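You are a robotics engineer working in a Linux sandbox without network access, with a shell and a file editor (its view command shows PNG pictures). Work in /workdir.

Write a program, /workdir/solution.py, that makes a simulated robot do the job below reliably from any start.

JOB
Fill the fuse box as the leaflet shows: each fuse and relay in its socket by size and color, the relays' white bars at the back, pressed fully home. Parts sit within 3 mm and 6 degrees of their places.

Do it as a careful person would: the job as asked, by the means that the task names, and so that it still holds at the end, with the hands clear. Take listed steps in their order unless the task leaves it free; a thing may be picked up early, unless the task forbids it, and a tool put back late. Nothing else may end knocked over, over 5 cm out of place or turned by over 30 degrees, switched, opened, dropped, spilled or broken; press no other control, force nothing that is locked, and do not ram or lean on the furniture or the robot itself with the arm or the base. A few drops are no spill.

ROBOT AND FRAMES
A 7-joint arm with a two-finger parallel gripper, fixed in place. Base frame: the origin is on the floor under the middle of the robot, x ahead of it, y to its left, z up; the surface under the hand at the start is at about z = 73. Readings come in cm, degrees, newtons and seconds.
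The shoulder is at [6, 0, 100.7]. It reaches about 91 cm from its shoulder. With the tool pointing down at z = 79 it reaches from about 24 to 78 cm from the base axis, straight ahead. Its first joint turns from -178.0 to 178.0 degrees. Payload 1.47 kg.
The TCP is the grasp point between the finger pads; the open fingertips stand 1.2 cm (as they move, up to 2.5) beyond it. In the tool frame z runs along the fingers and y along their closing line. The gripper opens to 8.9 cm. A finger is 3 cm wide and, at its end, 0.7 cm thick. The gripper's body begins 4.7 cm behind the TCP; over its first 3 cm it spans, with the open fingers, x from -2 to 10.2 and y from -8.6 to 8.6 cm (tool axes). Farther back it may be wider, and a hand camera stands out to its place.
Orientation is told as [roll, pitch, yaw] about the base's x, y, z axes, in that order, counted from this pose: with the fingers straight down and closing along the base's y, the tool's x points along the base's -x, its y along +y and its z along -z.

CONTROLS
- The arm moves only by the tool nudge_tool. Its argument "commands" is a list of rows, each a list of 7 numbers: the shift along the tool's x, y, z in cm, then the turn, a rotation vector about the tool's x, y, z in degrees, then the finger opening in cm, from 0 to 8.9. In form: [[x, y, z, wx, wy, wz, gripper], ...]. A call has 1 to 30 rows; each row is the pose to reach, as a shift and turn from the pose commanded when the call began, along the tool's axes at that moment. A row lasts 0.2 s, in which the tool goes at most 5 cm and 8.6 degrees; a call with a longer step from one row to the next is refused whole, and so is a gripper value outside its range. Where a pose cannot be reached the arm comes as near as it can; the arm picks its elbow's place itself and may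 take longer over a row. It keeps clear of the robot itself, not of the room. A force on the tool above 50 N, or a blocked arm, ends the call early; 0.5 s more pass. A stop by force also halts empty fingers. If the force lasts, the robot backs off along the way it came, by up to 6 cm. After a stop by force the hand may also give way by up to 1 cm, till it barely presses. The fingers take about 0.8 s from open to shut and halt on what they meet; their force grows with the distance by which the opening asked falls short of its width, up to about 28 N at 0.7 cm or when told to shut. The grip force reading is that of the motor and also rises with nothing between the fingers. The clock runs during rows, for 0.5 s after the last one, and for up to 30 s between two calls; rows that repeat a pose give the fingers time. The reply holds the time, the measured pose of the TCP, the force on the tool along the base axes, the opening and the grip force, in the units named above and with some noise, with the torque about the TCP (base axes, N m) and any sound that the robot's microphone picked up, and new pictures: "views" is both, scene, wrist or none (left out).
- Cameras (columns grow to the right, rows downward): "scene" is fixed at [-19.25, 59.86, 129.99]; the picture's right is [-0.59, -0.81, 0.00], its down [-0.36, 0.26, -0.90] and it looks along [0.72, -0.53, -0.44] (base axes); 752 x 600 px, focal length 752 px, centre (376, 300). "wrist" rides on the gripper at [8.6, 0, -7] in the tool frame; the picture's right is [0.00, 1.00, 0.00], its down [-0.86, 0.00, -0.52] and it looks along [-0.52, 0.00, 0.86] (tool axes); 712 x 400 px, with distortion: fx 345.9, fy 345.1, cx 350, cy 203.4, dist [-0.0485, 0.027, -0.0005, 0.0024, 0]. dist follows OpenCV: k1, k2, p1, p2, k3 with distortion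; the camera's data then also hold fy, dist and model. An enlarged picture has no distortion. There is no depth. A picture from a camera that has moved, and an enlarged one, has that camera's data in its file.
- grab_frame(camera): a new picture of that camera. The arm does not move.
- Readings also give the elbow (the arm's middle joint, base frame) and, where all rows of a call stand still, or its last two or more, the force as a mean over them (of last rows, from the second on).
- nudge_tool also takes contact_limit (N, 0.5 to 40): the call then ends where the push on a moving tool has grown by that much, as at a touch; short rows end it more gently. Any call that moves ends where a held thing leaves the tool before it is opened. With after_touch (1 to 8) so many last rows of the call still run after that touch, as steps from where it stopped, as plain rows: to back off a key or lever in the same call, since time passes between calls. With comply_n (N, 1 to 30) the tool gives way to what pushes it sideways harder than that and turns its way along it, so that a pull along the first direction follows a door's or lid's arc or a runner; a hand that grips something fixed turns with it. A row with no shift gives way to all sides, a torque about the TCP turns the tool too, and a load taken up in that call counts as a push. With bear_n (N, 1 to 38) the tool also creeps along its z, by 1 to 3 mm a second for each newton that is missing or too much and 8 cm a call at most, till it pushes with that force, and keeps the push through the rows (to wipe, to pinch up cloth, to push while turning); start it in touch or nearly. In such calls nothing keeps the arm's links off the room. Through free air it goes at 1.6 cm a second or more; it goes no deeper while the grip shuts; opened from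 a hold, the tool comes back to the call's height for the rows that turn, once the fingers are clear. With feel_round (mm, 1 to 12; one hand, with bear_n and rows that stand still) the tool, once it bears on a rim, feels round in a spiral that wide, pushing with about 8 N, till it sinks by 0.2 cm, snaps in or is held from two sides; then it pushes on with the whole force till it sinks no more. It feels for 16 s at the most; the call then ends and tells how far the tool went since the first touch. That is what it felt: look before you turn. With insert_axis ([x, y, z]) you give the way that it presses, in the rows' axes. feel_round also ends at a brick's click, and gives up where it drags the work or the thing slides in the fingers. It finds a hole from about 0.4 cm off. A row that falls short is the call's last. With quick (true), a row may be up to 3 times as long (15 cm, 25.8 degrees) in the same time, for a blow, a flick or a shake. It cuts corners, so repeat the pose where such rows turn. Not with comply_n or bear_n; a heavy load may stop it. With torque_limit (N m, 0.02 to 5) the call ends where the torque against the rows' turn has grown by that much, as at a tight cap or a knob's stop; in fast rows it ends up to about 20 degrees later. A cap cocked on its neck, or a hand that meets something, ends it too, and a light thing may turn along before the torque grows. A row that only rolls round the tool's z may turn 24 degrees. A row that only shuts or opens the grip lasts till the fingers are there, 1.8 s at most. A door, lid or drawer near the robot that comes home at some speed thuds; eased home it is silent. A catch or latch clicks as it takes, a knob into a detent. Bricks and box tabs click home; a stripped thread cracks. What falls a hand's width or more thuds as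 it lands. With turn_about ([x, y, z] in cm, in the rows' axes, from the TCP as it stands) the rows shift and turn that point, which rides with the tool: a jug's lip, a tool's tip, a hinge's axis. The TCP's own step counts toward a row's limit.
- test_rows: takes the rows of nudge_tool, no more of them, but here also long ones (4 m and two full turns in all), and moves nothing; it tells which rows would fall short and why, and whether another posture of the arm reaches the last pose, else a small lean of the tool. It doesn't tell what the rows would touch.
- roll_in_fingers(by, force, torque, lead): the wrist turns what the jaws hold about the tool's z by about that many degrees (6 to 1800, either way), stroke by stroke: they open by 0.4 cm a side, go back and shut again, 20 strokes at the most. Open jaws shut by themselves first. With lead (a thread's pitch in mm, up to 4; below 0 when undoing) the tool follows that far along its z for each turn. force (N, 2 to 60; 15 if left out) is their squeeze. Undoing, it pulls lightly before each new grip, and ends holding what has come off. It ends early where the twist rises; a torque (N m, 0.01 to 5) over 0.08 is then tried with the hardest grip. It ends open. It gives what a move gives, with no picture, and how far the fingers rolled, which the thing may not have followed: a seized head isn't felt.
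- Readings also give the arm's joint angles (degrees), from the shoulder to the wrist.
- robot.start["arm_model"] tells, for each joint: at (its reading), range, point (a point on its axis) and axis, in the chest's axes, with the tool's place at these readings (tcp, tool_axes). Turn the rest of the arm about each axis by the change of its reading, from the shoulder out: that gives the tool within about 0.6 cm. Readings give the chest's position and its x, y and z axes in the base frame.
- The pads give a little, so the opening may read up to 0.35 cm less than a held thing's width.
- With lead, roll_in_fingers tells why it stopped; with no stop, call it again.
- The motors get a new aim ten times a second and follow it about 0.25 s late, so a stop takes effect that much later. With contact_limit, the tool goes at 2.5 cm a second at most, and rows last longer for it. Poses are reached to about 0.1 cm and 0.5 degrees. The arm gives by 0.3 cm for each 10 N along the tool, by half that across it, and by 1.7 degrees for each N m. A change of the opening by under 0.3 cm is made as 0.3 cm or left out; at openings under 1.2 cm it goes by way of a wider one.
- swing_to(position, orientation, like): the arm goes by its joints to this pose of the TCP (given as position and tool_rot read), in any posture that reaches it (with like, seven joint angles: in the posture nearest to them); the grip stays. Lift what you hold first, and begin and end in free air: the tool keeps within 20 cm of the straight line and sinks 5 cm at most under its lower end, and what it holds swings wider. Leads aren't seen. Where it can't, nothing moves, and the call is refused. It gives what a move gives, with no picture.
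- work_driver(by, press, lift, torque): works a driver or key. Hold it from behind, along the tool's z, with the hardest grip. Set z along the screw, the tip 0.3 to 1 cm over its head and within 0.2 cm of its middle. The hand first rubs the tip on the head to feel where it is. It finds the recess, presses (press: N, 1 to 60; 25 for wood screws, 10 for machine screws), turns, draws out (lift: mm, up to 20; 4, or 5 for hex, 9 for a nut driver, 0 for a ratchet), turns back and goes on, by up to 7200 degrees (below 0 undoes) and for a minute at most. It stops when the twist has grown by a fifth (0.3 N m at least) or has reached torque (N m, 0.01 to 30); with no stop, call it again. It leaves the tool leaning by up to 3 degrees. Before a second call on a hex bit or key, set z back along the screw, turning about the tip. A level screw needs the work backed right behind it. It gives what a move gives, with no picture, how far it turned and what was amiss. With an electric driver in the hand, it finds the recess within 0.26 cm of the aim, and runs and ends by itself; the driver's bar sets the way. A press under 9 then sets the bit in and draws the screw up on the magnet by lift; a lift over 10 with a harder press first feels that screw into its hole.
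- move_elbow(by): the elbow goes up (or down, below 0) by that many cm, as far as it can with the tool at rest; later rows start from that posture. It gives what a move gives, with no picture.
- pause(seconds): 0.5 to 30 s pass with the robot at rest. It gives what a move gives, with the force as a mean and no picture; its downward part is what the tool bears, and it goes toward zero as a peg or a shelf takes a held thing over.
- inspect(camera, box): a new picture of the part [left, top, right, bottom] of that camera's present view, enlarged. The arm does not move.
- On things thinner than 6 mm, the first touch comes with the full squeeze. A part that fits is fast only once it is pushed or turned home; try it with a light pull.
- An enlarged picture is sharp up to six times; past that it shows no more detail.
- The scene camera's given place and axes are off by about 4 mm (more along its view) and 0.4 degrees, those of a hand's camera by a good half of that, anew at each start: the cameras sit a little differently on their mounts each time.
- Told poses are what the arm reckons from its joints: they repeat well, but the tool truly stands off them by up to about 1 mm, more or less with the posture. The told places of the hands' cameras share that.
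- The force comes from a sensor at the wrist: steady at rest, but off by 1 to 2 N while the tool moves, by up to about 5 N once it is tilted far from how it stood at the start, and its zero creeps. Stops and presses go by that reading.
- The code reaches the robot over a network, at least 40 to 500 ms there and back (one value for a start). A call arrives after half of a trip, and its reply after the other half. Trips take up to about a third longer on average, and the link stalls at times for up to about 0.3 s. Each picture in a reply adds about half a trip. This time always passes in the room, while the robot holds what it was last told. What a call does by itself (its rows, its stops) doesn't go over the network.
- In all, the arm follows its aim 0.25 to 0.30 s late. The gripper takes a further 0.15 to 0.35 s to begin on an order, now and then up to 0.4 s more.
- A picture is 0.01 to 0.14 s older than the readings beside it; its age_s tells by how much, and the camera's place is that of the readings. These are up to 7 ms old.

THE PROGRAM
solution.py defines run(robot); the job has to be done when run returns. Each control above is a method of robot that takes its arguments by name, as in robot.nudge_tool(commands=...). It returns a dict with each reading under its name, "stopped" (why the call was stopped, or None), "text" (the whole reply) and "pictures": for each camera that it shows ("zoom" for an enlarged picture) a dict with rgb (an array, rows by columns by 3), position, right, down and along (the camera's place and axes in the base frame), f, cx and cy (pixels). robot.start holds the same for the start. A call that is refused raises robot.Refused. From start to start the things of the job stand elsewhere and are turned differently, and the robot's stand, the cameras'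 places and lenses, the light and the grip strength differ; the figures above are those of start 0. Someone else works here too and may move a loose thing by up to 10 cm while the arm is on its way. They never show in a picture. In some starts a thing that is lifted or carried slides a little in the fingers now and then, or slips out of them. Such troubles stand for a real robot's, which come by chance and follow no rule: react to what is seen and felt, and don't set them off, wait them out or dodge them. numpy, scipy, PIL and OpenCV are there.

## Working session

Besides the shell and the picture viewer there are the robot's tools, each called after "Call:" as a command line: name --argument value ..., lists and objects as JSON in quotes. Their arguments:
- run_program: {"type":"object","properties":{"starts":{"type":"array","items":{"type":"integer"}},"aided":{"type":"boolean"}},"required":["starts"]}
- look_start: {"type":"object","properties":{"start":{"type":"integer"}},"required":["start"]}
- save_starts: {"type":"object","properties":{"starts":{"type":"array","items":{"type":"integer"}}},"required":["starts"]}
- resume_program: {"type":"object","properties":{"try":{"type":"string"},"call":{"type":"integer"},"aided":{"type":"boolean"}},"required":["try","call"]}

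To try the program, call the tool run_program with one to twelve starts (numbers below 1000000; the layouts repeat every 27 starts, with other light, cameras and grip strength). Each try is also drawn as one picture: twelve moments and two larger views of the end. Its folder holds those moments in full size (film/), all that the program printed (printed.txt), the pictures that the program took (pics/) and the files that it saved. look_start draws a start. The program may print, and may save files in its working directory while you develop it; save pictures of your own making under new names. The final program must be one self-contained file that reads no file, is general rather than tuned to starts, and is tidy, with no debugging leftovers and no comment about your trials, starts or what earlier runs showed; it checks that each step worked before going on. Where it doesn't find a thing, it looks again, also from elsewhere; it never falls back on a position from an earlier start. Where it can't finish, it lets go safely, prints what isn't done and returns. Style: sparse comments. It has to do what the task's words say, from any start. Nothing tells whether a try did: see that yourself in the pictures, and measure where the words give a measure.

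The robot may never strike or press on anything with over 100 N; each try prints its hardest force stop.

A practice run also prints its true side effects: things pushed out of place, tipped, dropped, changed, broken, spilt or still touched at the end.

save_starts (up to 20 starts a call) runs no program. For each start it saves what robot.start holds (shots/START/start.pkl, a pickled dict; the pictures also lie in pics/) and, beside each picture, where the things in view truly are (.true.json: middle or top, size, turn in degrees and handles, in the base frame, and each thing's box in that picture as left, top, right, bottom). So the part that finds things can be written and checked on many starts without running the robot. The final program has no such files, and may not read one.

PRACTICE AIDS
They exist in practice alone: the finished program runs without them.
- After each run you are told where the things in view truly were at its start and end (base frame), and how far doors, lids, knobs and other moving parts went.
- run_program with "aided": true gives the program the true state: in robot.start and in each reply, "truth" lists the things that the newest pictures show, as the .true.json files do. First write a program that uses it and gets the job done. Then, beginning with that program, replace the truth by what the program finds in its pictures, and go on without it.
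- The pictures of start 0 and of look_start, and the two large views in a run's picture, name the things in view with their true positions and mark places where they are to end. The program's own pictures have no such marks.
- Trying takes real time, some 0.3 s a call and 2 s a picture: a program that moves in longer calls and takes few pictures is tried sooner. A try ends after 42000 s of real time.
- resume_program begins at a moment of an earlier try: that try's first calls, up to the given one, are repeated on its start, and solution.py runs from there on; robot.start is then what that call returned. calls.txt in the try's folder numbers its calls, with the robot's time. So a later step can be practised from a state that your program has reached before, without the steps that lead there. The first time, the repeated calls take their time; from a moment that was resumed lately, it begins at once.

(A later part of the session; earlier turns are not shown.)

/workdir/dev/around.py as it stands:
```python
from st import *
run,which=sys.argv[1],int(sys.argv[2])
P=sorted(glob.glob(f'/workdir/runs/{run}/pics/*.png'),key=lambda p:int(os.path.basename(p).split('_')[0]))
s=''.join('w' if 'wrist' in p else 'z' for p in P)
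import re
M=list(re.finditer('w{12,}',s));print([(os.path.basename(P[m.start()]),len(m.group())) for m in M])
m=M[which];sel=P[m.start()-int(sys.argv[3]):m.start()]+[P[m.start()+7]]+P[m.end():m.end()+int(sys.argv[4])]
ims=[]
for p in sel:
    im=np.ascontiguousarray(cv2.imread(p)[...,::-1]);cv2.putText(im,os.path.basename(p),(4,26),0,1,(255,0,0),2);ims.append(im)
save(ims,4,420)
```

```bash
cd /workdir; cat src/g_plan.py src/h_hand.py; cat dev/recorder.py dev/build.sh dev/final.sh dev/load.py
```

```text
# ---------------------------------------------------------------- choosing a grasp

RELEASE = 0.55  # how far the fingers open to let go
STROKE = 20  # how far the hand tilts to lever a part out


@dataclass
class Plan:
    """A way to take a part and bring it to a goal."""
    cost: float
    part: Part
    goal: np.ndarray
    grasp: np.ndarray  # the tool's pose in the part's frame
    axis: int
    width: float
    opening: float
    skew: float


@lru_cache(maxsize=None)
def grasps(kind, axis):
    """The grasps that close along one of a part's axes: their width, poses and weakness."""
    closing, half = np.eye(3)[axis], kind.body[1] - 0.1
    width, middle = kind.size[axis] + kind.pin * closing[2], kind.gripped_at(axis)
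    face = grid(*[[0] if c else np.linspace(-0.95, 0.95, 20) for c in closing]) * half
    offsets = grid(np.arange(-2.1, 2.2, 0.3), [0], np.arange(-0.9, 2.0, 0.07))
    base, poses, weakness = np.c_[np.roll(closing, -1), closing, np.roll(closing, 1)], [], []
    for angle, flip in itertools.product(range(0, 360, 5), (0, 180)):
        R = turn(closing, angle) @ base @ turn(Z, flip)
        x, _, z = (face @ R).T
        pad = (np.abs(x - offsets[:, :1]) < 1.5) & (z < offsets[:, 2:])
        share, area = pad.mean(1), pad.mean(1) * 4 * half.prod() / half[axis]
        aside = norm((pad @ face)[:, :2]) / np.maximum(pad.sum(1), 1)
        firm = share > 0.6 if axis == 2 else area > 0.35
        on_blades = closing[2] * (12 - 10 * pad[:, norm(face) < 0.28].mean(1))
        poses.append(pose(R, middle + (offsets[firm] - Z * fingertip(width)) @ R.T))
        weakness.append((2 / np.sqrt(area + 1e-6) + aside + 0.1 * np.abs(offsets[:, 0]) + on_blades)[firm])
    return width, np.concatenate(poses), np.concatenate(weakness)


def hand_solids(width, opening):
    return finger_solids(opening) + finger_solids(width)[:2] + PALM


def lean(T):
    """The tool's angle from pointing straight down."""
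    return np.degrees(np.arccos(np.clip(-T[..., 2, 2], -1, 1)))


def way_up(T):
    """The steepest direction in which the fingers slide along what is between them."""
    return unit(Z - T[..., :3, 1] * T[..., 2:3, 1])


def crowding(poses, solids, obstacles, steepest):
    """A cost for the hand's nearness to things, infinite where it would touch them."""
    costs, upright = np.full(len(poses), np.inf), lean(poses) < steepest
    if upright.any():
        gaps = clearance(poses[upright], solids, near(poses[0, :3, 3], obstacles, 30), 0.6)
        costs[upright] = np.where(gaps > 0.12, 0.15 / np.maximum(gaps, 0.12), np.inf)
    return costs


def plan_transfer(chain, part, goals, obstacles, failed, skews=(0,), margin=0):
    """The best grasp that suits both the part as it lies and one of the goals, or None.
    It shuns the tool's failed poses, and keeps a margin from the things round the part.
    A skewed grasp meets the part askew by so many degrees and turns it as the fingers shut."""
    plans, kind, around = [], part.kind, obstacles[:1] + grown(obstacles[1:], margin)
    for axis, skew in itertools.product(np.flatnonzero(np.abs(part.T[2, :3]) < 0.7), skews):
        width, G, weakness = grasps(kind, axis)
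        R = turn(part.T[2, :3], skew)
        across = (corners(kind.solids) - kind.middle) @ R[:, axis]
        centred = kind.middle + R[:, axis] * (across.max() + across.min()) / 2
        G = pose(R, centred - R @ kind.gripped_at(axis)) @ G
        openings = np.ptp(across) + np.array([1.2, 0.6])
        taking = np.array([crowding(part.T @ G, hand_solids(width, o), around, 72) for o in openings])
        taking += [[0], [0.5]] + weakness + lean(part.T @ G) / 60 + bool(skew) * (2 + abs(skew) / 10)
        usable = np.isfinite(taking.min(0))
        G, openings, taking = G[usable], openings[taking.argmin(0)[usable]], taking.min(0)[usable]
        for goal in goals:
            if abs(goal[2, axis]) < 0.1 and (not skew or goal[2, :3] @ part.T[2, :3] > 0.8):
                tools = goal @ G
                costs = taking + crowding(tools, hand_solids(width, width + RELEASE), obstacles, 62) + lean(tools) / 25
                order = np.argsort(costs)[:np.isfinite(costs).sum()]
                firsts = np.unique(G[order, :3, :3].reshape(-1, 9), axis=0, return_index=True)[1]
                plans += [Plan(costs[i], part, goal, G[i], axis, width, openings[i], skew) for i in order[firsts]]
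    if not plans:
        return None
    tools = np.array([(part.T @ plan.grasp, plan.goal @ plan.grasp) for plan in plans])
    strain = chain.strain(np.array([tools, shifted(tools, way_up(tools) * [[4], [6]])])).max(0).sum(1)
    for T in failed:
        alike = (angle_between(tools, T) < 20) + 0.6 * (angle_between(tools, T @ pose(turn(Z, 180))) < 20)
        strain += (alike * (norm(tools[..., :3, 3] - T[:3, 3]) < 3)) @ (4, 0.5)
    for rise, cost in ((1, np.inf), (2, np.inf), (4, np.inf), (10, 2)):
        raised = shifted(tools[:, 0], rise * way_up(tools[:, 0]))
        for opening in {plan.opening for plan in plans}:
            these = np.flatnonzero([plan.opening == opening for plan in plans])
            strain[these[clearance(raised[these], hand_solids(opening, opening), around) < 0.1]] += cost
    for plan, extra in zip(plans, strain):
        plan.cost += extra
    best = min(plans, key=lambda plan: plan.cost)
    return best if np.isfinite(best.cost) else None


def finger_room(part, moves, obstacles):
    """How much room upright fingers find on both sides of a part, after each of the moves."""
    room = 0
    for axis, aside in itertools.product(np.flatnonzero(np.abs(part.T[2, :3]) < 0.7), np.linspace(-1.4, 1.4, 5)):
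        opening = grasps(part.kind, axis)[0] + 0.6
        tips = pose(turn(Z, bearing(part.T[:, axis]) + 90) @ turn(Y, 180), apply(part.T, part.kind.gripped_at(axis)))
        tools = moves @ tips @ pose(position=(aside, 0, -fingertip(opening)))
        room = np.maximum(room, clearance(tools, finger_solids(opening), obstacles, 0.5))
    return room


def plan_drag(chain, part, obstacles):
    """The first and last pose of the shut fingertips that slide a hemmed-in part to where it has most room."""
    heights = corners(part.solids)[:, 2]
    walls = [s for s in near(part.middle, obstacles, 15) if corners([s])[:, 2].max() > heights.min() + 0.3]
    ways, lengths, twists = grid(np.arange(0, 360, 15), np.arange(0.5, 7, 0.5), np.arange(-45, 46, 15)).T
    slides = turn(Z, ways) @ X * lengths[:, None]
    moves = np.array([pose(turn(Z, share * twists), part.middle + share * slides) @ pose(position=-part.middle)
                      for share in np.linspace(0, 1, 25)])
    gaps = np.array([clearance(move @ part.T, part.kind.solids, walls, 2.5) for move in moves])
    passable = np.flatnonzero(gaps.min(0) > min(gaps[0, 0], 0) - 0.2)
    merit = gaps[-1] + 5 * finger_room(part, moves[-1], walls) + 10 * np.minimum(gaps[1:].min(0), 0)
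    under = np.r_[part.middle[:2], heights.min() - 1.5] + slides
    too_far, over_edge = np.maximum([norm(under[:, :2]) - 82, distance(under, obstacles) + 1], 0)
    merit -= 0.15 * lengths + 0.005 * np.abs(twists) + 0.3 * too_far + 5 * over_edge
    top = np.r_[part.middle[:2], corners(part.solids[:1])[:, 2].max()]
    tools = np.array([pose(turn(Z, yaw) @ turn(Y, 180 + tilt), top) @ pose(position=(aside, 0, -fingertip(0)))
                      for yaw in range(0, 360, 15) for tilt, aside in ((0, 0), (0, -1), (0, 1), (25, 1.5), (55, 1.5))])
    strain = chain.strain(np.array([tools, shifted(tools, 4 * way_up(tools))])).max(0)
    strain += 0.5 * norm((tools[:, :3, 3] - top)[:, :2]) + lean(tools) / 15
    usable = np.isfinite(strain + crowding(tools, hand_solids(0, 0), obstacles, 90))
    for i in passable[np.argsort(-merit[passable])[:500]]:
        paths = moves[::4, i, None] @ tools[usable]
        costs = crowding(paths.reshape(-1, 4, 4), hand_solids(0, 0), obstacles, 90)
        costs = costs.reshape(paths.shape[:2]).sum(0) + strain[usable]
        if np.isfinite(costs).any():
            return paths[[0, -1], costs.argmin()]
    raise Trouble("the fingers find no room at the part")


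def plan_pry(chain, part, tray, obstacles, failed):
    """An upright grasp with the fingertips on the tray, its width, and the side to tilt it to."""
    options, middle = [], apply(tray[0], Z * tray[1][2])
    foot = flat_pose(*part.middle[:2], middle[2] + 0.05, yaw_of(part.T))
    for yaw, side in itertools.product((90, 270, 0, 180), (-1, 1)):
        across = yaw % 180 == 0
        width = part.kind.size[across]
        tips = foot @ pose(turn(Z, yaw) @ turn(Y, 180) @ turn(X, (0, side * STROKE)), np.outer((0, 0.8), Z))
        tools = tips @ pose(position=-Z * fingertip(width))
        cost = crowding(shifted(tools, 0.3 * Z), hand_solids(width, width + 0.6), obstacles, 90) + chain.strain(tools)
        tried = sum(abs(T[:3, 1] @ tools[0, :3, 1]) > 0.9 and lean(T) < 5 for T in failed)
        inward = side * tools[0, :3, 1] @ (middle - part.middle)
        options.append((cost.sum() + 4 * across + 6 * tried - 0.3 * inward, tools[0], width, side))
    cost, *best = min(options, key=lambda option: option[0])
    if not np.isfinite(cost):
        raise Trouble("the fingers find no room at the part")
    return best


# ---------------------------------------------------------------- moving about

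class Hand(Arm):
    """The arm among the things of a scene, with what it holds."""

    def __init__(self, robot):
        super().__init__(robot)
        self.scene = None
        self.held = None  # a Part, told in the tool's frame

    def solids(self):
        return hand_solids(self.gap, self.gap) + (self.held.solids if self.held else [])

    def obstacles(self):
        """What to keep clear of, with an allowance for things that lie about unseen."""
        return [slab(self.scene.table + 1.2)] + self.scene.solids() if self.scene else [slab(TABLE_GUESS + 12)]

    def room(self, q, most=2.5):
        """The least gap between the arm and the things, in each posture."""
        links = distance(self.chain.links(q), self.obstacles()).min(1) - 4.5
        return np.minimum(links, clearance(self.chain.forward(q)[0], self.solids(), self.obstacles(), most))

    def can_swing(self, a, b, slack=0.0):
        q = np.linspace(a, b, 6 + int(np.abs(b - a).max() * 20))
        path, gaps = self.chain.forward(q)[0][:, :3, 3], self.room(q)
        stray = norm(path[:, None] - np.linspace(path[0], path[-1], 20)).min(1).max()
        return (stray < 17 and path[:, 2].min() > path[[0, -1], 2].min() - 4
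                and gaps.min() + slack > min(2.0, gaps[0] - 0.2, max(gaps[-1] - 0.2, 0.6)))

    def choices(self, goals):
        """The best posture for each goal, and its cost from here."""
        q, costs = self.chain.postures(goals)
        costs = costs + 0.3 * np.abs(q - self.q).max(-1)
        return q[np.arange(len(q)), costs.argmin(1)], costs.min(1)

    def route(self, goal, q):
        """The postures by way of which the arm gets to the goal clear of everything."""
        ends, postures = np.array([self.T, goal]), np.array([self.q, q])
        if self.can_swing(*postures):
            return []
        for rise, back in ((4, 0), (9, 0), (9, 0.12), (16, 0), (16, 0.2), (24, 0.1), (24, 0.3)):
            away = shifted(ends, Z * rise - back * ends[:, :3, 3] * (1, 1, 0))
            a, b = self.chain.solve(away, postures)[0]
            for vias in ([a], [b], *(list(np.linspace(a, b, count)) for count in (2, 3, 5, 9))):
                legs = zip([self.q] + vias, vias + [q])
                if self.room(np.array(vias)).min() > 2.2 and all(self.can_swing(*leg) for leg in legs):
                    return vias
        raise Trouble("no clear way leads there")

    def advance(self, q, goal=None, halvings=5):
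        """Swings to a posture. A swing that is refused is halved, and a short one is taken as a line.
        One that bows out is halved too, since the robot might pick another way than the checked one."""
        goal = self.chain.forward(q[None])[0][0] if goal is None else goal
        clear, short = self.can_swing(self.q, q, 0.3), np.abs(q - self.q).max() < 0.3
        if not (clear and self.chain.bow(self.q, q) < 3 and self.swing(goal, q)):
            if halvings and not short:
                self.advance((self.q + q) / 2, None, halvings - 1)
                self.advance(q, goal, halvings - 1)
            elif clear and short:
                log('   by line')  #DEV
                self.line(goal, contact_limit=8)
            else:
                raise Trouble("the way is not clear")
        if np.abs(self.q - q).max() > .35: log('   posture differs', np.degrees(q).round(), np.degrees(self.q).round())  #DEV
        if self.room(self.q[None])[0] < 1.5 or norm(self.force) > 5.5: log('   CLOSE', self.robot.n, self.position, self.room(self.q[None]), self.force)  #DEV
        self.check_hold()
        if self.stopped:
            raise Trouble(f"the arm was stopped: {self.stopped}")

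    def travel(self, goal, q=None):
        if q is None:
            (q,), (cost,) = self.choices(goal[None])
            if not np.isfinite(cost):
                raise Trouble("a place is out of reach")
        for via in self.route(goal, q):
            self.advance(via)
        self.advance(q, goal)
        self.rest()

    def above(self, T, opening):
        """The pose over T at which the hand and its load are well clear of everything."""
        solids = hand_solids(opening, opening) + (self.held.solids if self.held else [])
        poses = shifted(T, np.arange(3.5, 12)[:, None] * way_up(T))
        gaps = clearance(poses, solids, self.obstacles(), 2.0)
        return poses[np.where(np.isfinite(self.chain.strain(poses)), gaps, -9).argmax()]

    def rise(self):
        if clearance(self.T[None], self.solids(), self.obstacles(), 2.0)[0] < 1.9:
            self.line(self.above(self.T, self.gap), step=1.5)

    def check_hold(self):
        if self.held and self.gap < 0.5:
            self.held = None
            raise Trouble("the part slipped out of the fingers")

    def let_go(self):
        self.grip(self.gap + RELEASE)
        part, self.held = replace(self.held, T=self.T @ self.held.T), None
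        return part

    def viewpoints(self, point, directions, reach, rolls=range(0, 360, 45)):
        """For each direction from the point, the best pose and posture to see it from, and a cost."""
        cameras = []
        for direction, roll in itertools.product(directions, rolls):
            right = unit(np.cross(X, direction))
            R = np.c_[right, np.cross(right, direction), -direction] @ turn(Z, -roll) @ turn(X, -8)
            cameras.append(pose(R, point + reach * direction))
        tools = np.array(cameras) @ inv(self.mount)
        q, costs = self.choices(tools)
        costs[self.room(q) < 2.4] = np.inf
        best = costs.reshape(len(directions), -1).argmin(1) + len(rolls) * np.arange(len(directions))
        return tools[best], q[best], costs[best]

    def look_at(self, point, direction, reach, rolls=range(0, 360, 45)):
        """Brings the camera as nearly as it can to that side of the point."""
        directions = np.r_[[unit(direction)], SIDES]
        tools, q, costs = self.viewpoints(point, directions, reach, rolls)
        best = (costs + 8 * norm(directions - directions[0])).argmin()
        if not np.isfinite(costs[best]):
            raise Trouble("a place can't be looked at")
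        self.travel(tools[best], q[best])

    def go_round(self, point, count=3, reach=22):
        """Brings the camera to several sides of the point, and yields at each."""
        tools, q, costs = self.viewpoints(point, SIDES, reach)
        eyes, blockers = point + reach * SIDES, self.scene.furniture
        costs += 2 * np.mean([hidden(eyes, np.tile(point + offset, (len(eyes), 1)), blockers)
                              for offset in (X, -X, Y, -Y)], 0) / 0.25
        sets = np.array(list(itertools.combinations(range(len(SIDES)), count)))
        spread = norm(SIDES[sets] - np.roll(SIDES[sets], 1, 1)).min(1)
        chosen = [i for i in sets[(np.minimum(costs, 50)[sets].mean(1) - 5 * spread).argmin()] if costs[i] < 50]
        while chosen:
            i = min(chosen, key=lambda i: np.abs(q[i] - self.q).max())
            chosen.remove(i)
            self.travel(tools[i], q[i])
            yield

    def settle(self, goal, point, within):
        """Corrects the tool until a point of its frame is where the goal would put it."""
        for _ in range(5):
            miss = apply(goal, point) - apply(self.T, point)
            log('     settle', miss, angle_between(goal, self.T).round(2))  #DEV
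            if norm(miss * (1, 1, 0.5)) < within and angle_between(goal, self.T) < 0.8:
                return
            if angle_between(goal, self.T) < 0.8:
                self.shift(0.8 * miss, settle=1)
            else:
                self.line(goal, settle=1)
            self.check_hold()


SIDES = np.array([Z] + [turn(Z, yaw) @ turn(Y, tilt) @ Z for tilt in (18, 35) for yaw in range(0, 360, 30)])




# ---- dev: recorder
import pickle as _pk, time as _time
_LOG = []
def log(*a):
    if not _LOG: _LOG.append(open('log.txt', 'w')); np.set_printoptions(precision=2, suppress=True, linewidth=200)
    print(*a, file=_LOG[0], flush=True)
class Rec:
    def __init__(s, robot):
        s.robot, s.start, s.Refused, s.n, s.tag = robot, robot.start, robot.Refused, 0, ''
        s.f = open('calls.pkl', 'wb'); s.put('start', {}, robot.start)
    def put(s, name, k, r):
        r = dict(r); r['pictures'] = {c: {a: b for a, b in p.items() if a != 'rgb'} for c, p in r.get('pictures', {}).items()}
        s.last = r
        _pk.dump((s.n, name, k, r, s.tag), s.f); s.f.flush()
    def __getattr__(s, name):
        def call(**k):
            s.n += 1
            try:
                r = getattr(s.robot, name)(**k)
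            except s.Refused as e:
                s.put(name, k, {'refused': str(e)}); log('   REFUSED', s.n, name, str(e)[:100]); raise
            for p in r.get('pictures', {}).values(): p['n'] = s.n
            s.put(name, k, r); return r
        return call
_T0 = _time.time(); _KEEP = []
def clock(): import resource; return round(_time.time() - _T0), round(_time.process_time()), resource.getrusage(0).ru_maxrss // 1024
def keep(what, views, part, extra=None):
    if not _KEEP: _KEEP.append(open('keep.pkl', 'wb'))
    _pk.dump((what, [(v.told.get('n'), v.T, v.fingers) for v in views], part.kind.name, part.T, part.share, part.length, part.colour, extra), _KEEP[0]); _KEEP[0].flush()
def trace(e):
    import traceback
    return '' if isinstance(e, Trouble) else traceback.format_exc()
class suppress(suppress):
    def __exit__(s, t, e, tb):
        if e is not None: log('  SUPPRESSED', repr(e), trace(e))
        return super().__exit__(t, e, tb)
_STATE = []
def state(job):
    if not _STATE: _STATE.append(open('state.pkl', 'wb'))
    s = job.scene
    _pk.dump((job.hand.robot.n, s.box, s.leaflet, s.trays, np.packbits(s.top), s.white, job.hand.lens, job.surveys, [(p.kind.name, p.T, p.colour) for p in s.parts], [(SOCKETS.index(k), p.T) for k, p in s.filled.items()]), _STATE[0]); _STATE[0].flush()
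def restore(job, st):
    KS = {k.name: k for k, *_ in STEPS}
    s = job.scene = job.hand.scene = Scene(st[1], st[2]); s.trays, s.white, job.hand.lens, job.surveys = st[3], st[5], st[6], st[7]
    s.top = np.unpackbits(st[4])[:s.raster[..., 0].size].reshape(s.raster.shape[:2])
    s.parts = [Part(KS[k], T, 1, 1, c) for k, T, c in st[8]]
    s.filled = {SOCKETS[i]: Part(SOCKETS[i].kind, T, 1, 1, SOCKETS[i].colour) for i, T in st[9]}
_work = Job.work
def _work2(self):
    _work(self)
    s = self.scene; log('END', self.hand.robot.n, clock())
    self.survey(); state(self)
    log('END leaflet', s.leaflet[:2, 3], round(yaw_of(s.leaflet), 1), 'first', _FIRST[0][:2, 3], round(yaw_of(_FIRST[0]), 1), 'trays', [T[:2, 3] for T in s.trays], 'first', [T[:2, 3] for T in _FIRST[1]])
Job.work = _work2
_FIRST = []
_state = state
def state(job):
    if not _FIRST: _FIRST.extend([job.scene.leaflet, job.scene.trays])
    _state(job)
#!/bin/bash
# build.sh: concatenates src into dev/core.py (offline) and solution.py (with recorder)
cd /workdir; cat src/*.py dev/recorder.py "$@" > solution.py
(cat src/*.py dev/recorder.py; echo; echo 'VERBOSE=[0]
def log(*a):
    if VERBOSE[0]: print(*a)
def keep(*a): pass') > dev/core.py
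python -m pyflakes solution.py 2>/dev/null | head
#!/bin/bash
cd /workdir; cat src/*.py | grep -v '#DEV$' > solution.py; python -m pyflakes solution.py; wc -l solution.py
import sys,pickle,glob,time,os;sys.path.insert(0,'/workdir/dev')
import cv2,numpy as np
from mont import mont
np.set_printoptions(precision=2,suppress=True,linewidth=200)
def calls(d,rgb=True):
    out=[];f=open(d+'/calls.pkl','rb')
    while True:
        try: out.append(pickle.load(f))
        except Exception: break
    P=sorted((p for p in glob.glob(d+'/pics/*.png') if '/000_' not in p),key=lambda p:(int(os.path.basename(p).split('_')[0]),p));i=0
    for n,name,k,r,tag in out[1:]:
        for c in sorted(r['pictures']):
            if i<len(P):
                r['pictures'][c]['file']=P[i]
                if rgb: r['pictures'][c]['rgb']=np.ascontiguousarray(cv2.imread(P[i])[...,::-1])
            i+=1
    return out
def save(ims,cols,w=None,name='a'): cv2.imwrite(f'/workdir/v/{name}.jpg',mont([np.ascontiguousarray(np.clip(i,0,255).astype('u1')[...,::-1]) for i in ims],cols,w),[1,92])
```

```bash
cd /workdir/dev; python around.py 044_start243 2 6 13; grep -n "leaves\|left the\|slip" ../runs/044_start243/calls.txt | head; sed -n 1,3p ../runs/044_start243/calls.txt | cut -c1-300
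```

```text
[('000_wrist.png', 24), ('1122_wrist.png', 14), ('1488_wrist.png', 14), ('1859_wrist.png', 14), ('2196_wrist.png', 14), ('2426_wrist.png', 14), ('2735_wrist.png', 14), ('3007_wrist.png', 17), ('3329_wrist.png', 17), ('3623_wrist.png', 17)]
1 0.1 s grab_frame
2 2.5 s nudge_tool
3 4.8 s swing_to
```

View /workdir/v/a.jpg

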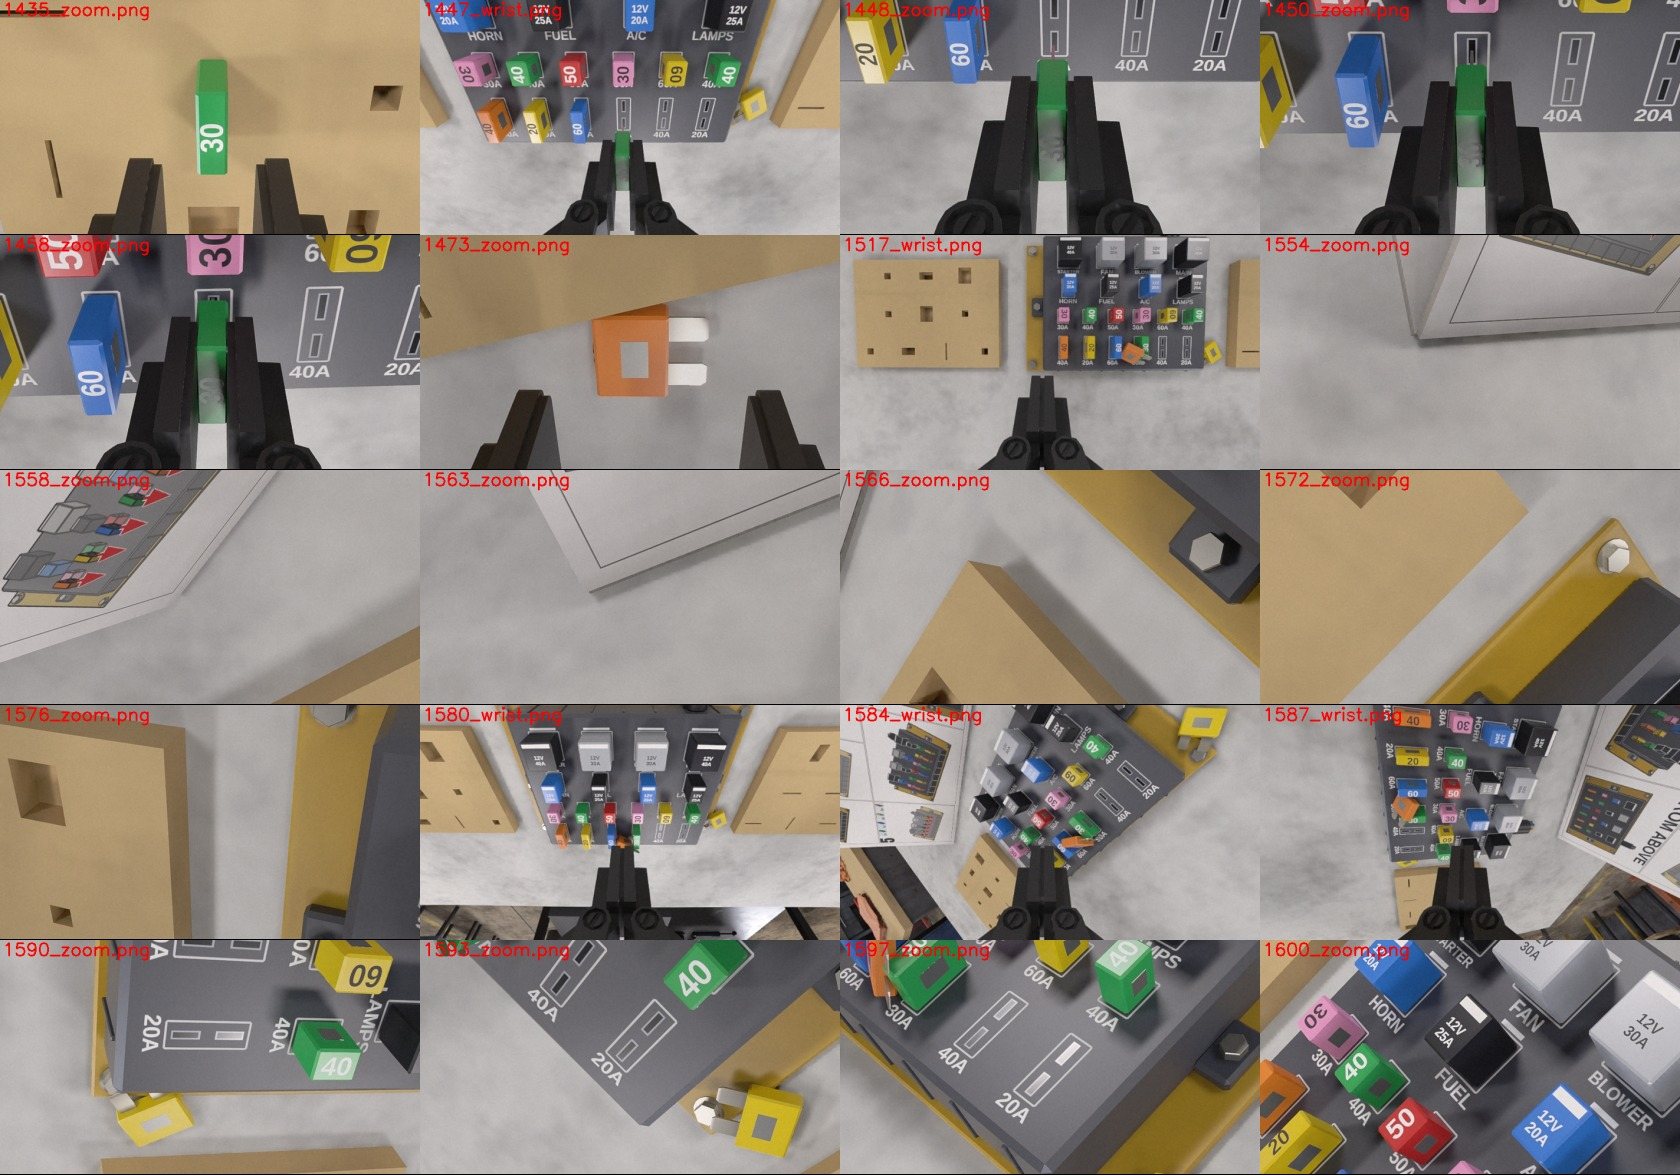

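```bash
cd /workdir; cat src/d_view.py; sed -n 1,200p dev/meas.py; grep -n "def picture" -A32 src/c_arm.py; cat runs/044_start243/pics/1590_zoom.json; cat runs/044_start243/pics/1580_wrist.json
```

```text
# ---------------------------------------------------------------- pictures

class View:
    """A picture and its camera. The lens corrects the told place and axes."""

    def __init__(self, told, lens=np.zeros(6), fingers=()):
        self.told, self.rgb, self.fingers = told, told["rgb"], list(fingers)
        self.f = np.array([told["f"], told.get("fy") or told["f"]])
        self.centre = np.array([told["cx"], told["cy"]]) - 0.5
        self.size = np.array(self.rgb.shape[1::-1])
        self.dist = np.array(told["dist"] if told.get("dist") is not None else np.zeros(5), float)
        self.correct(lens)

    def correct(self, lens):
        told = self.told
        axes = Rotation.from_matrix(np.transpose([told["right"], told["down"], told["along"]]))
        error = Rotation.from_rotvec(lens[3:6], degrees=True)
        self.T = pose(axes.as_matrix(), told["position"]) @ pose(error.as_matrix(), lens[:3])
        self.eye = self.T[:3, 3]

    def depth(self, points):
        return (points - self.eye) @ self.T[:3, 2]

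    def project(self, points):
        local = (points - self.eye) @ self.T[:3, :3]
        depth = np.maximum(local[..., 2], 0.1)
        x, y = local[..., 0] / depth, local[..., 1] / depth
        if self.dist.any():
            k1, k2, p1, p2, k3 = self.dist
            x, y = np.clip(x, -1.6, 1.6), np.clip(y, -1.2, 1.2)
            r = x * x + y * y
            x, y = (x * k + 2 * p1 * x * y + p2 * (r + 2 * x * x),
                    y * k + 2 * p2 * x * y + p1 * (r + 2 * y * y))
        return np.stack([x, y], -1) * self.f + self.centre

    def misses(self, points, pixels):
        """How far the points lie beside the rays through the pixels."""
        return ((self.project(points) - pixels) * self.depth(points)[:, None] / self.f).ravel()

    def on_plane(self, pixels, z):
        flat = (np.reshape(pixels, (-1, 1, 2)) - self.centre) / self.f
        flat = cv2.undistortPoints(flat, np.eye(3), self.dist)[:, 0]
        rays = np.c_[flat, np.ones(len(flat))] @ self.T[:3, :3].T
        return self.eye + rays * (z - self.eye[2]) / np.minimum(rays[:, 2:], -1e-3)

    def shows(self, points, border=2):
        pixels = self.project(points)
        return ((pixels > border) & (pixels < self.size - 1 - border)).all(-1) & (self.depth(points) > 1)

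    def sample(self, points, image=None):
        """The colours at a two-dimensional array of points."""
        return cv2.remap(self.rgb if image is None else image, self.project(points).astype(np.float32),
                         None, cv2.INTER_LINEAR, borderMode=cv2.BORDER_REPLICATE).astype(np.float32)

    def cover(self, solids, grow=0.0):
        """The pixels that the solids cover."""
        mask = np.zeros(self.rgb.shape[:2], np.uint8)
        for T, half in solids:
            points = skin([(T, half + grow)], 6)
            pixels = self.project(points[self.depth(points) > 0.5])
            if len(pixels) > 2:
                hull = cv2.convexHull(np.clip(pixels * 8, -8e4, 8e4).astype(np.int32))
                cv2.fillConvexPoly(mask, hull, 1, shift=3)
        return mask > 0


def sheet(T, half, scale):
    """A raster of points on the xy plane of T, with rows along x."""
    nx, ny = np.round(np.multiply(half, scale)).astype(int)
    points = grid(np.arange(-nx, nx + 1) / scale, np.arange(-ny, ny + 1) / scale, [0])
    return apply(T, points).reshape(2 * nx + 1, 2 * ny + 1, 3)


def blur(image, sigma):
    return cv2.GaussianBlur(np.asarray(image, np.float32), (0, 0), sigma)


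def summit(scores):
    """The highest score and its offset from the middle of the array, to a fraction of a cell."""
    at = np.unravel_index(scores.argmax(), scores.shape)
    offset = at - (np.array(scores.shape) - 1) / 2
    for axis, (line, i) in enumerate(((scores[:, at[1]], at[0]), (scores[at[0]], at[1]))):
        if 0 < i < len(line) - 1:
            a, b, c = line[i - 1:i + 2]
            offset[axis] += 0.5 * (a - c) / min(a - 2 * b + c, -1e-9)
    return scores[at], offset


# ---------------------------------------------------------------- finding the box

def socket_marks(kind, points, soft):
    """How light the print round a socket is at these points of its frame."""
    def inside(x, y, a, b):
        d = np.maximum(np.abs(points[..., 0] - x) - a / 2, np.abs(points[..., 1] - y) - b / 2)
        return np.clip(0.5 - d / soft, 0, 1)

    a, b, _ = kind.size
    marks = inside(0, -0.02, a + 0.3, b + 0.3) - inside(0, -0.02, a + 0.14, b + 0.14)
    if kind.keyed:
        marks += inside(a / 2 + 0.3, 0, 0.22, b - 0.28)
    for x, y, a, b in kind.blades:
        marks += 0.6 * inside(x, y, a + 0.27, b + 0.27) - 0.8 * inside(x, y, a + 0.12, b + 0.12)
    return marks.astype(np.float32)


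def find_box(view, z):
    """The pose of the box's top in one picture, and how well it matches."""
    def band(image):
        return blur(image, 1.0) - blur(image, 4.0)

    scale = 4
    points = sheet(np.eye(4), (16, 16), scale)
    drawing = np.where((np.abs(points[..., :2]) < HOUSING[1][:2] - 0.1).all(-1), 0, 0.3)
    for socket in SOCKETS:
        local = points - socket.place
        label = (np.abs(local[..., 0] + socket.kind.size[0] / 2 + 0.6) < 0.3) & (np.abs(local[..., 1]) < 0.8)
        drawing += socket_marks(socket.kind, local, 1 / scale) + 0.4 * label
    area = flat_pose(60, 0, z, 0)
    points = sheet(area, (48, 70), 2 * scale)
    image = cv2.pyrDown(np.log(view.sample(points).mean(-1) + 30))
    image = np.clip(band(image), -0.1, 0.1) * view.shows(points[::2, ::2])
    image += np.random.default_rng(0).normal(0, 0.01, image.shape).astype(np.float32)
    found = []
    for yaw in range(-180, 180, 3):
        template = band(ndimage.rotate(drawing, yaw, reshape=False, order=1, mode="nearest"))
        scores = cv2.matchTemplate(image, np.clip(template, -0.08, 0.08), cv2.TM_CCORR_NORMED)
        score, offset = summit(scores)
        found.append((score, area @ flat_pose(*offset / scale, 0, yaw)))
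    return max(found, key=lambda item: item[0])


def sight_sockets(view, box, sockets, reach, blockers=()):
    """The sockets that the picture shows: their places on the box and their pixels."""
    places, pixels, scale = [], [], 30
    for socket in sockets:
        T, half = box @ pose(position=socket.place), np.array(socket.kind.size[:2]) / 2 + 0.28
        rim = sheet(T, half, 1).reshape(-1, 3)
        if not view.shows(rim).all() or hidden(view.eye, rim, view.fingers + list(blockers)).mean() > 0.2:
            continue
        template = blur(socket_marks(socket.kind, sheet(np.eye(4), half, scale), 1 / scale), 1.0)
        image = view.sample(sheet(T, half + reach, scale)).mean(-1)
        score, offset = summit(cv2.matchTemplate(image, template, cv2.TM_CCOEFF_NORMED))
        if score > 0.55:
            places.append(socket.place)
            pixels.append(view.project(apply(T, (*offset / scale, 0))))
    return np.reshape(places, (-1, 3)), np.reshape(pixels, (-1, 2))


def calibrate(views, box, lens, reach):
    """The box's pose and the camera's errors that best explain the sockets in all the views."""
    sights = [sight_sockets(view, box, SOCKETS, reach) for view in views]
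    if sum(len(places) for places, _ in sights) < 6 * len(views):
        raise Trouble("the box's sockets are not in view")

    def misfit(v):
        errors = [0.1 * v[4:], [0.03 * (v[2] - box[2, 3])]]
        for view, (places, pixels) in zip(views, sights):
            view.correct(v[4:])
            errors.append(view.misses(apply(flat_pose(*v[:4]), places), pixels))
        return np.concatenate(errors)

    best = least_squares(misfit, np.r_[box[:3, 3], yaw_of(box), lens], loss="soft_l1", f_scale=0.03).x
    if np.median(np.abs(misfit(best))) > 0.06:
        raise Trouble("the box's sockets do not fit its shape")
    return flat_pose(*best[:4]), best[4:]


from st import *
import json
def V(p,lens=np.zeros(6)):
    t=json.load(open(p[:-3]+'json'));t['rgb']=np.ascontiguousarray(cv2.imread(p)[...,::-1])
    v=View(t,lens);v.fingers=grown(placed(v.T@inv(CAMERA@pose(turn(Z,90))),finger_solids(0)),0.15);return v
ims=[]
for d in sorted(glob.glob(f'/workdir/runs/{sys.argv[1]}_*')):
    P=sorted(glob.glob(d+'/pics/*_wrist.png'),key=lambda p:int(os.path.basename(p).split('_')[0]))
    W=[V(p) for p in P[:16]]
    box=max((find_box(w,77.23) for w in W[1:5]),key=lambda s:s[0])[1]
    cal=[w for w in W if norm(w.eye-box[:3,3])<28.5][:6];lens=np.zeros(6)
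    for reach in (0.8,0.3): box,lens=calibrate(cal,box,lens,reach)
    views=[V(p,lens) for p in P[-3:]]
    parts={s:Part(s.kind,box@pose(position=s.place-0.6*Z)) for s in SOCKETS}
    sc=Scene(box);parts={s:Part(s.kind,sc.seat(s)) for s in SOCKETS}
    E=[]
    for s,p in parts.items():
        f=fit_part(views,s.kind,p.T,placed(box,[HOUSING])+[q.solids[0] for q in parts.values() if q is not p],ROUGH,(0.6,6))
        E.append([norm((f.T[:3,3]-p.T[:3,3])[:2]),f.T[2,3]-p.T[2,3],angle_between(f.T,p.T),f.share])
    E=np.array(E)
    print(d.split('_')[-1],'all: xy max %.2f, z %.2f..%.2f, turn max %.1f, share min %.2f | maxi z'%(E[:,0].max(),E[:,1].min(),E[:,1].max(),E[:,2].max(),E[:,3].min()),E[-6:,1].round(2))
    pts=sheet(box@flat_pose(-6,0,1.5,180),(2.6,11),18)
    v=min(views,key=lambda v:hidden(v.eye,pts[::8,::8].reshape(-1,3),v.fingers).mean()+(~v.shows(pts[::8,::8])).mean())
    im=np.ascontiguousarray(v.sample(pts).astype('u1'));cv2.putText(im,d.split('start')[-1],(2,12),0,0.45,(255,0,0),1);ims.append(im)
save(ims,4,None,'c') if False else cv2.imwrite('/workdir/v/c.jpg',np.vstack([np.hstack((ims+[ims[0]*0]*3)[i:i+4]) for i in range(0,len(ims),4)])[...,::-1])
179:    def picture(self):
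180-        told = self.robot.grab_frame(camera="wrist")["pictures"]["wrist"]
181-        return View(told, self.lens, placed(self.T, finger_solids(self.gap)))
182-
183-    def close_up(self, point, radius):
184-        camera = self.camera_at(self.T)
185-        size = camera.size
186-        share = np.clip(2 * radius * camera.f[0] / camera.depth(point) / size[1], 1 / 6, 1)
187-        half = size * share / 2
188-        middle = np.clip(camera.project(point), half, size - half)
189-        box = [int(round(v)) for v in (*(middle - half), *(middle + half))]
190-        told = self.robot.inspect(camera="wrist", box=box)["pictures"]["zoom"]
191-        return View(told, self.lens, camera.fingers)
192-
193-
{"position": [47.09, 2.06, 96.27], "right": [0.9575, 0.1509, 0.2459], "down": [-0.0385, -0.778, 0.6271], "along": [0.2859, -0.6099, -0.7391], "f": 1061.0, "cx": 377.4, "cy": 346.0, "age_s": 0.042}{"position": [73.84, -0.05, 97.69], "right": [-0.0005, -1.0, -0.002], "down": [-0.7302, -0.001, 0.6832], "along": [-0.6832, 0.0019, -0.7302], "f": 345.9, "cx": 350.0, "cy": 203.4, "fy": 345.1, "dist": [-0.0485, 0.027, -0.0005, 0.0024, 0], "model": "radial", "age_s": 0.024}
```

```bash
cd /workdir; cat src/a_geom.py; ls dev/*.py | tr '\n' ' '; cat dev/chaos.py
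```

```text
"""Fills the fuse box with its relays and fuses. Lengths are in cm, poses are 4x4 matrices."""
import itertools
from contextlib import suppress
from dataclasses import dataclass, replace
from functools import cached_property, lru_cache

import cv2
import numpy as np
from numpy.lib.stride_tricks import sliding_window_view
from scipy import ndimage
from scipy.optimize import least_squares
from scipy.spatial.transform import Rotation

# ---------------------------------------------------------------- geometry

X, Y, Z = np.eye(3)
CORNERS = np.array(list(itertools.product((-1.0, 1.0), repeat=3)))


def norm(v):
    return np.linalg.norm(v, axis=-1)


def unit(v):
    return v / np.maximum(norm(v), 1e-9)[..., None]


def turn(axis, degrees):
    return Rotation.from_rotvec(np.multiply.outer(np.radians(degrees), axis)).as_matrix()


def pose(rotation=np.eye(3), position=(0, 0, 0)):
    shape = np.broadcast_shapes(np.shape(rotation)[:-2], np.shape(position)[:-1])
    T = np.zeros(shape + (4, 4))
    T[..., :3, :3], T[..., :3, 3], T[..., 3, 3] = rotation, position, 1
    return T


def flat_pose(x, y, z, yaw):
    return pose(turn(Z, yaw), (x, y, z))


def bearing(v):
    return np.degrees(np.arctan2(v[1], v[0]))


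def yaw_of(T):
    return bearing(T[:, 0])


def inv(T):
    return np.linalg.inv(T)


def apply(T, points):
    points = np.asarray(points, float)
    if T.ndim == 2:
        return points @ T[:3, :3].T + T[:3, 3]
    return points @ np.swapaxes(T[..., :3, :3], -1, -2) + T[..., None, :3, 3]


def shifted(T, by):
    return pose(T[..., :3, :3], T[..., :3, 3] + by)


def angle_between(A, B):
    cosine = ((A[..., :3, :3] * B[..., :3, :3]).sum((-1, -2)) - 1) / 2
    return np.degrees(np.arccos(np.clip(cosine, -1, 1)))


def grid(*axes):
    return np.stack(np.meshgrid(*axes, indexing="ij"), -1).reshape(-1, len(axes))


def block(low, high, T=np.eye(4)):
    """A solid cuboid, as the pose of its middle and its half sizes."""
    low, high = np.asarray(low, float), np.asarray(high, float)
    return T @ pose(position=(low + high) / 2), np.abs(high - low) / 2


def slab(top):
    return block((-50, -200, 0), (200, 200, top))


def placed(T, solids):
    return [(T @ S, half) for S, half in solids]


def grown(solids, by):
    return [(T, half + by) for T, half in solids]


def corners(solids):
    return np.concatenate([apply(T, CORNERS * half) for T, half in solids])


def near(point, solids, reach):
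    return [solid for solid in solids if distance(point, [solid]) < reach]


def distance(points, solids):
    """Signed distance from each point to the nearest solid."""
    points = np.asarray(points, np.float32)
    flat = np.ascontiguousarray(points.reshape(-1, 3).T)
    best = np.full(flat.shape[1], 99, np.float32)
    for T, half in solids:
        T = T.astype(np.float32)
        d = np.abs(T[:3, :3].T @ (flat - T[:3, 3:])) - half.astype(np.float32)[:, None]
        best = np.minimum(best, np.sqrt((np.maximum(d, 0) ** 2).sum(0)) + np.minimum(d.max(0), 0))
    return best.reshape(points.shape[:-1])


def separation(T, a, b):
    """The gap between a cuboid at the origin and one at each of the poses T, by their half sizes."""
    R, t = T[:, :3, :3], T[:, :3, 3]
    S, j, k = np.abs(R), [1, 2, 0], [2, 0, 1]
    faces = np.maximum(np.abs(t) - a - S @ b, np.abs((t[:, None] @ R)[:, 0]) - a @ S - b)
    edges = (np.abs(t[:, k, None] * R[:, j] - t[:, j, None] * R[:, k]) - a[j, None] * S[:, k]
             - a[k, None] * S[:, j] - b[j] * S[:, :, k] - b[k] * S[:, :, j])
    return np.maximum(faces.max(1), ((edges - 1e-3) / np.sqrt(1.000001 - R ** 2)).max((1, 2)))


def clearance(poses, solids, obstacles, most=1.0):
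    """The least gap between the obstacles and the solids, carried to each of the poses."""
    gaps = np.full(len(poses), float(most))
    for S, half in solids:
        live = np.flatnonzero(gaps > -0.3)
        T = poses[live] @ S
        for obstacle in obstacles:
            close = distance(T[:, :3, 3], [obstacle]) - norm(half) < gaps[live]
            if close.any():
                gap = separation(inv(obstacle[0]) @ T[close], obstacle[1], half)
                gaps[live[close]] = np.minimum(gaps[live[close]], gap)
    return gaps


def edges(solid, chamfer=0.0, spacing=0.25):
    """Points along a solid's edges, each with its stretch of the edge and the two faces' normals."""
    (T, half), rows = solid, []
    for along, a, b in itertools.permutations(np.eye(3)):
        length = 2 * (half @ along - 0.15)
        count = int(np.ceil(length / spacing))
        for n, m, i in itertools.product((a, -a), (b, -b), range(count)):
            point = along * length * ((i + 0.5) / count - 0.5) + n * half + m * (half - chamfer)
            rows.append((point, along * length / count, n, unit(n + m)))
    return carried(T, np.array(rows))


def carried(T, outline):
    outline = (outline.reshape(-1, 3) @ T[:3, :3].T).reshape(outline.shape)
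    outline[:, 0] += T[:3, 3]
    return outline


def hidden(eye, points, solids):
    """Whether a solid lies between the eye and each point."""
    result = np.zeros(len(points), bool)
    for T, half in solids:
        start = ((eye - T[:3, 3]) @ T[:3, :3]).reshape(-1, 3).T
        ray = T[:3, :3].T @ (points - eye).T + 1e-9
        a, b = (-half[:, None] - start) / ray, (half[:, None] - start) / ray
        enter, leave = np.minimum(a, b).max(0), np.maximum(a, b).min(0)
        result |= (enter < leave) & (enter < 1) & (leave > 0)
    return result


dev/around.py dev/base0.py dev/cal0.py dev/chaos.py dev/cl.py dev/collect.py dev/colour_test.py dev/core.py dev/cplot.py dev/cplot2.py dev/cplot3.py dev/cplot4.py dev/cset.py dev/cset2.py dev/drop.py dev/e1.py dev/e2.py dev/e3.py dev/e4.py dev/e5.py dev/e6.py dev/e7.py dev/e8.py dev/ed.py dev/ends.py dev/final_v4.py dev/final_v7.py dev/final_v8.py dev/fl.py dev/fs.py dev/fs2.py dev/head.py dev/kin0.py dev/lint.py dev/load.py dev/meas.py dev/mem.py dev/mk226.py dev/mkres.py dev/mont.py dev/moves.py dev/near.py dev/nw.py dev/ov.py dev/ph.py dev/pl.py dev/pv.py dev/recorder.py dev/replay.py dev/res.py dev/sel.py dev/sess.py dev/show.py dev/sp.py dev/st.py dev/stats1.py dev/stuck1.py dev/sw.py dev/sw2.py dev/sw3.py dev/t1.py dev/t10.py dev/t11.py dev/t12.py dev/t13.py dev/t14.py dev/t15.py dev/t16.py dev/t17.py dev/t18.py dev/t19.py dev/t2.py dev/t20.py dev/t21.py dev/t22.py dev/t23.py dev/t24.py dev/t25.py dev/t26.py dev/t27.py dev/t28.py dev/t29.py dev/t3.py dev/t30.py dev/t31.py dev/t32.py dev/t33.py dev/t34.py dev/t35.py dev/t36.py dev/t4.py dev/t5.py dev/t6.py dev/t7.py dev/t8.py dev/t9.py dev/tb.py dev/tb2.py dev/u1.py dev/u2.py dev/u3.py dev/x226.py dev/x_sw.py # ---- dev: injected drops over the box, forced drags
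import sys as _sys
_held_pose, _lay_ready = Job.held_pose, Job.lay_ready
_CH = {'drops': {}, 'drags': 0}
def _rng(job):
    if 'rng' not in _CH:
        _CH['rng'] = r = np.random.default_rng(int(abs(job.hand.lens).sum() * 1e6))
        _CH['plan'] = {SOCKETS[i] for i in (r.choice([2, 3]), r.choice([5, 7]), r.integers(8, 14), r.integers(14, 20))}
    return _CH['rng']
def _hp(self):
    f = _sys._getframe(1); r = _rng(self); hand = self.hand
    if f.f_code.co_name == 'insert' and f.f_locals['socket'] in _CH['plan']:
        _CH['plan'].remove(f.f_locals['socket'])
        for _ in range(30):
            T = pose(Rotation.from_rotvec(r.normal(0, 12, 3), degrees=True).as_matrix() @ hand.T[:3, :3], hand.position + r.normal(0, 2, 3) * (1, 1, 0.3))
            if clearance(T[None], hand.solids(), self.scene.obstacles())[0] > .8 and r.random() < .7: hand.line(T); break
        log('CHAOS drop', hand.robot.n, hand.position)
        hand.grip(hand.gap + 1.5); hand.shift(3 * way_up(hand.T)); hand.grip(0); hand.rest(); hand.check_hold()
    return _held_pose(self)
def _lr(self, part, socket):
    if _CH['drags'] < 2 and _rng(self).random() < .35:
        _CH['drags'] += 1; log('CHAOS drag')
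        return self.drag(part)
    return _lay_ready(self, part, socket)
Job.held_pose, Job.lay_ready = _hp, _lr
```

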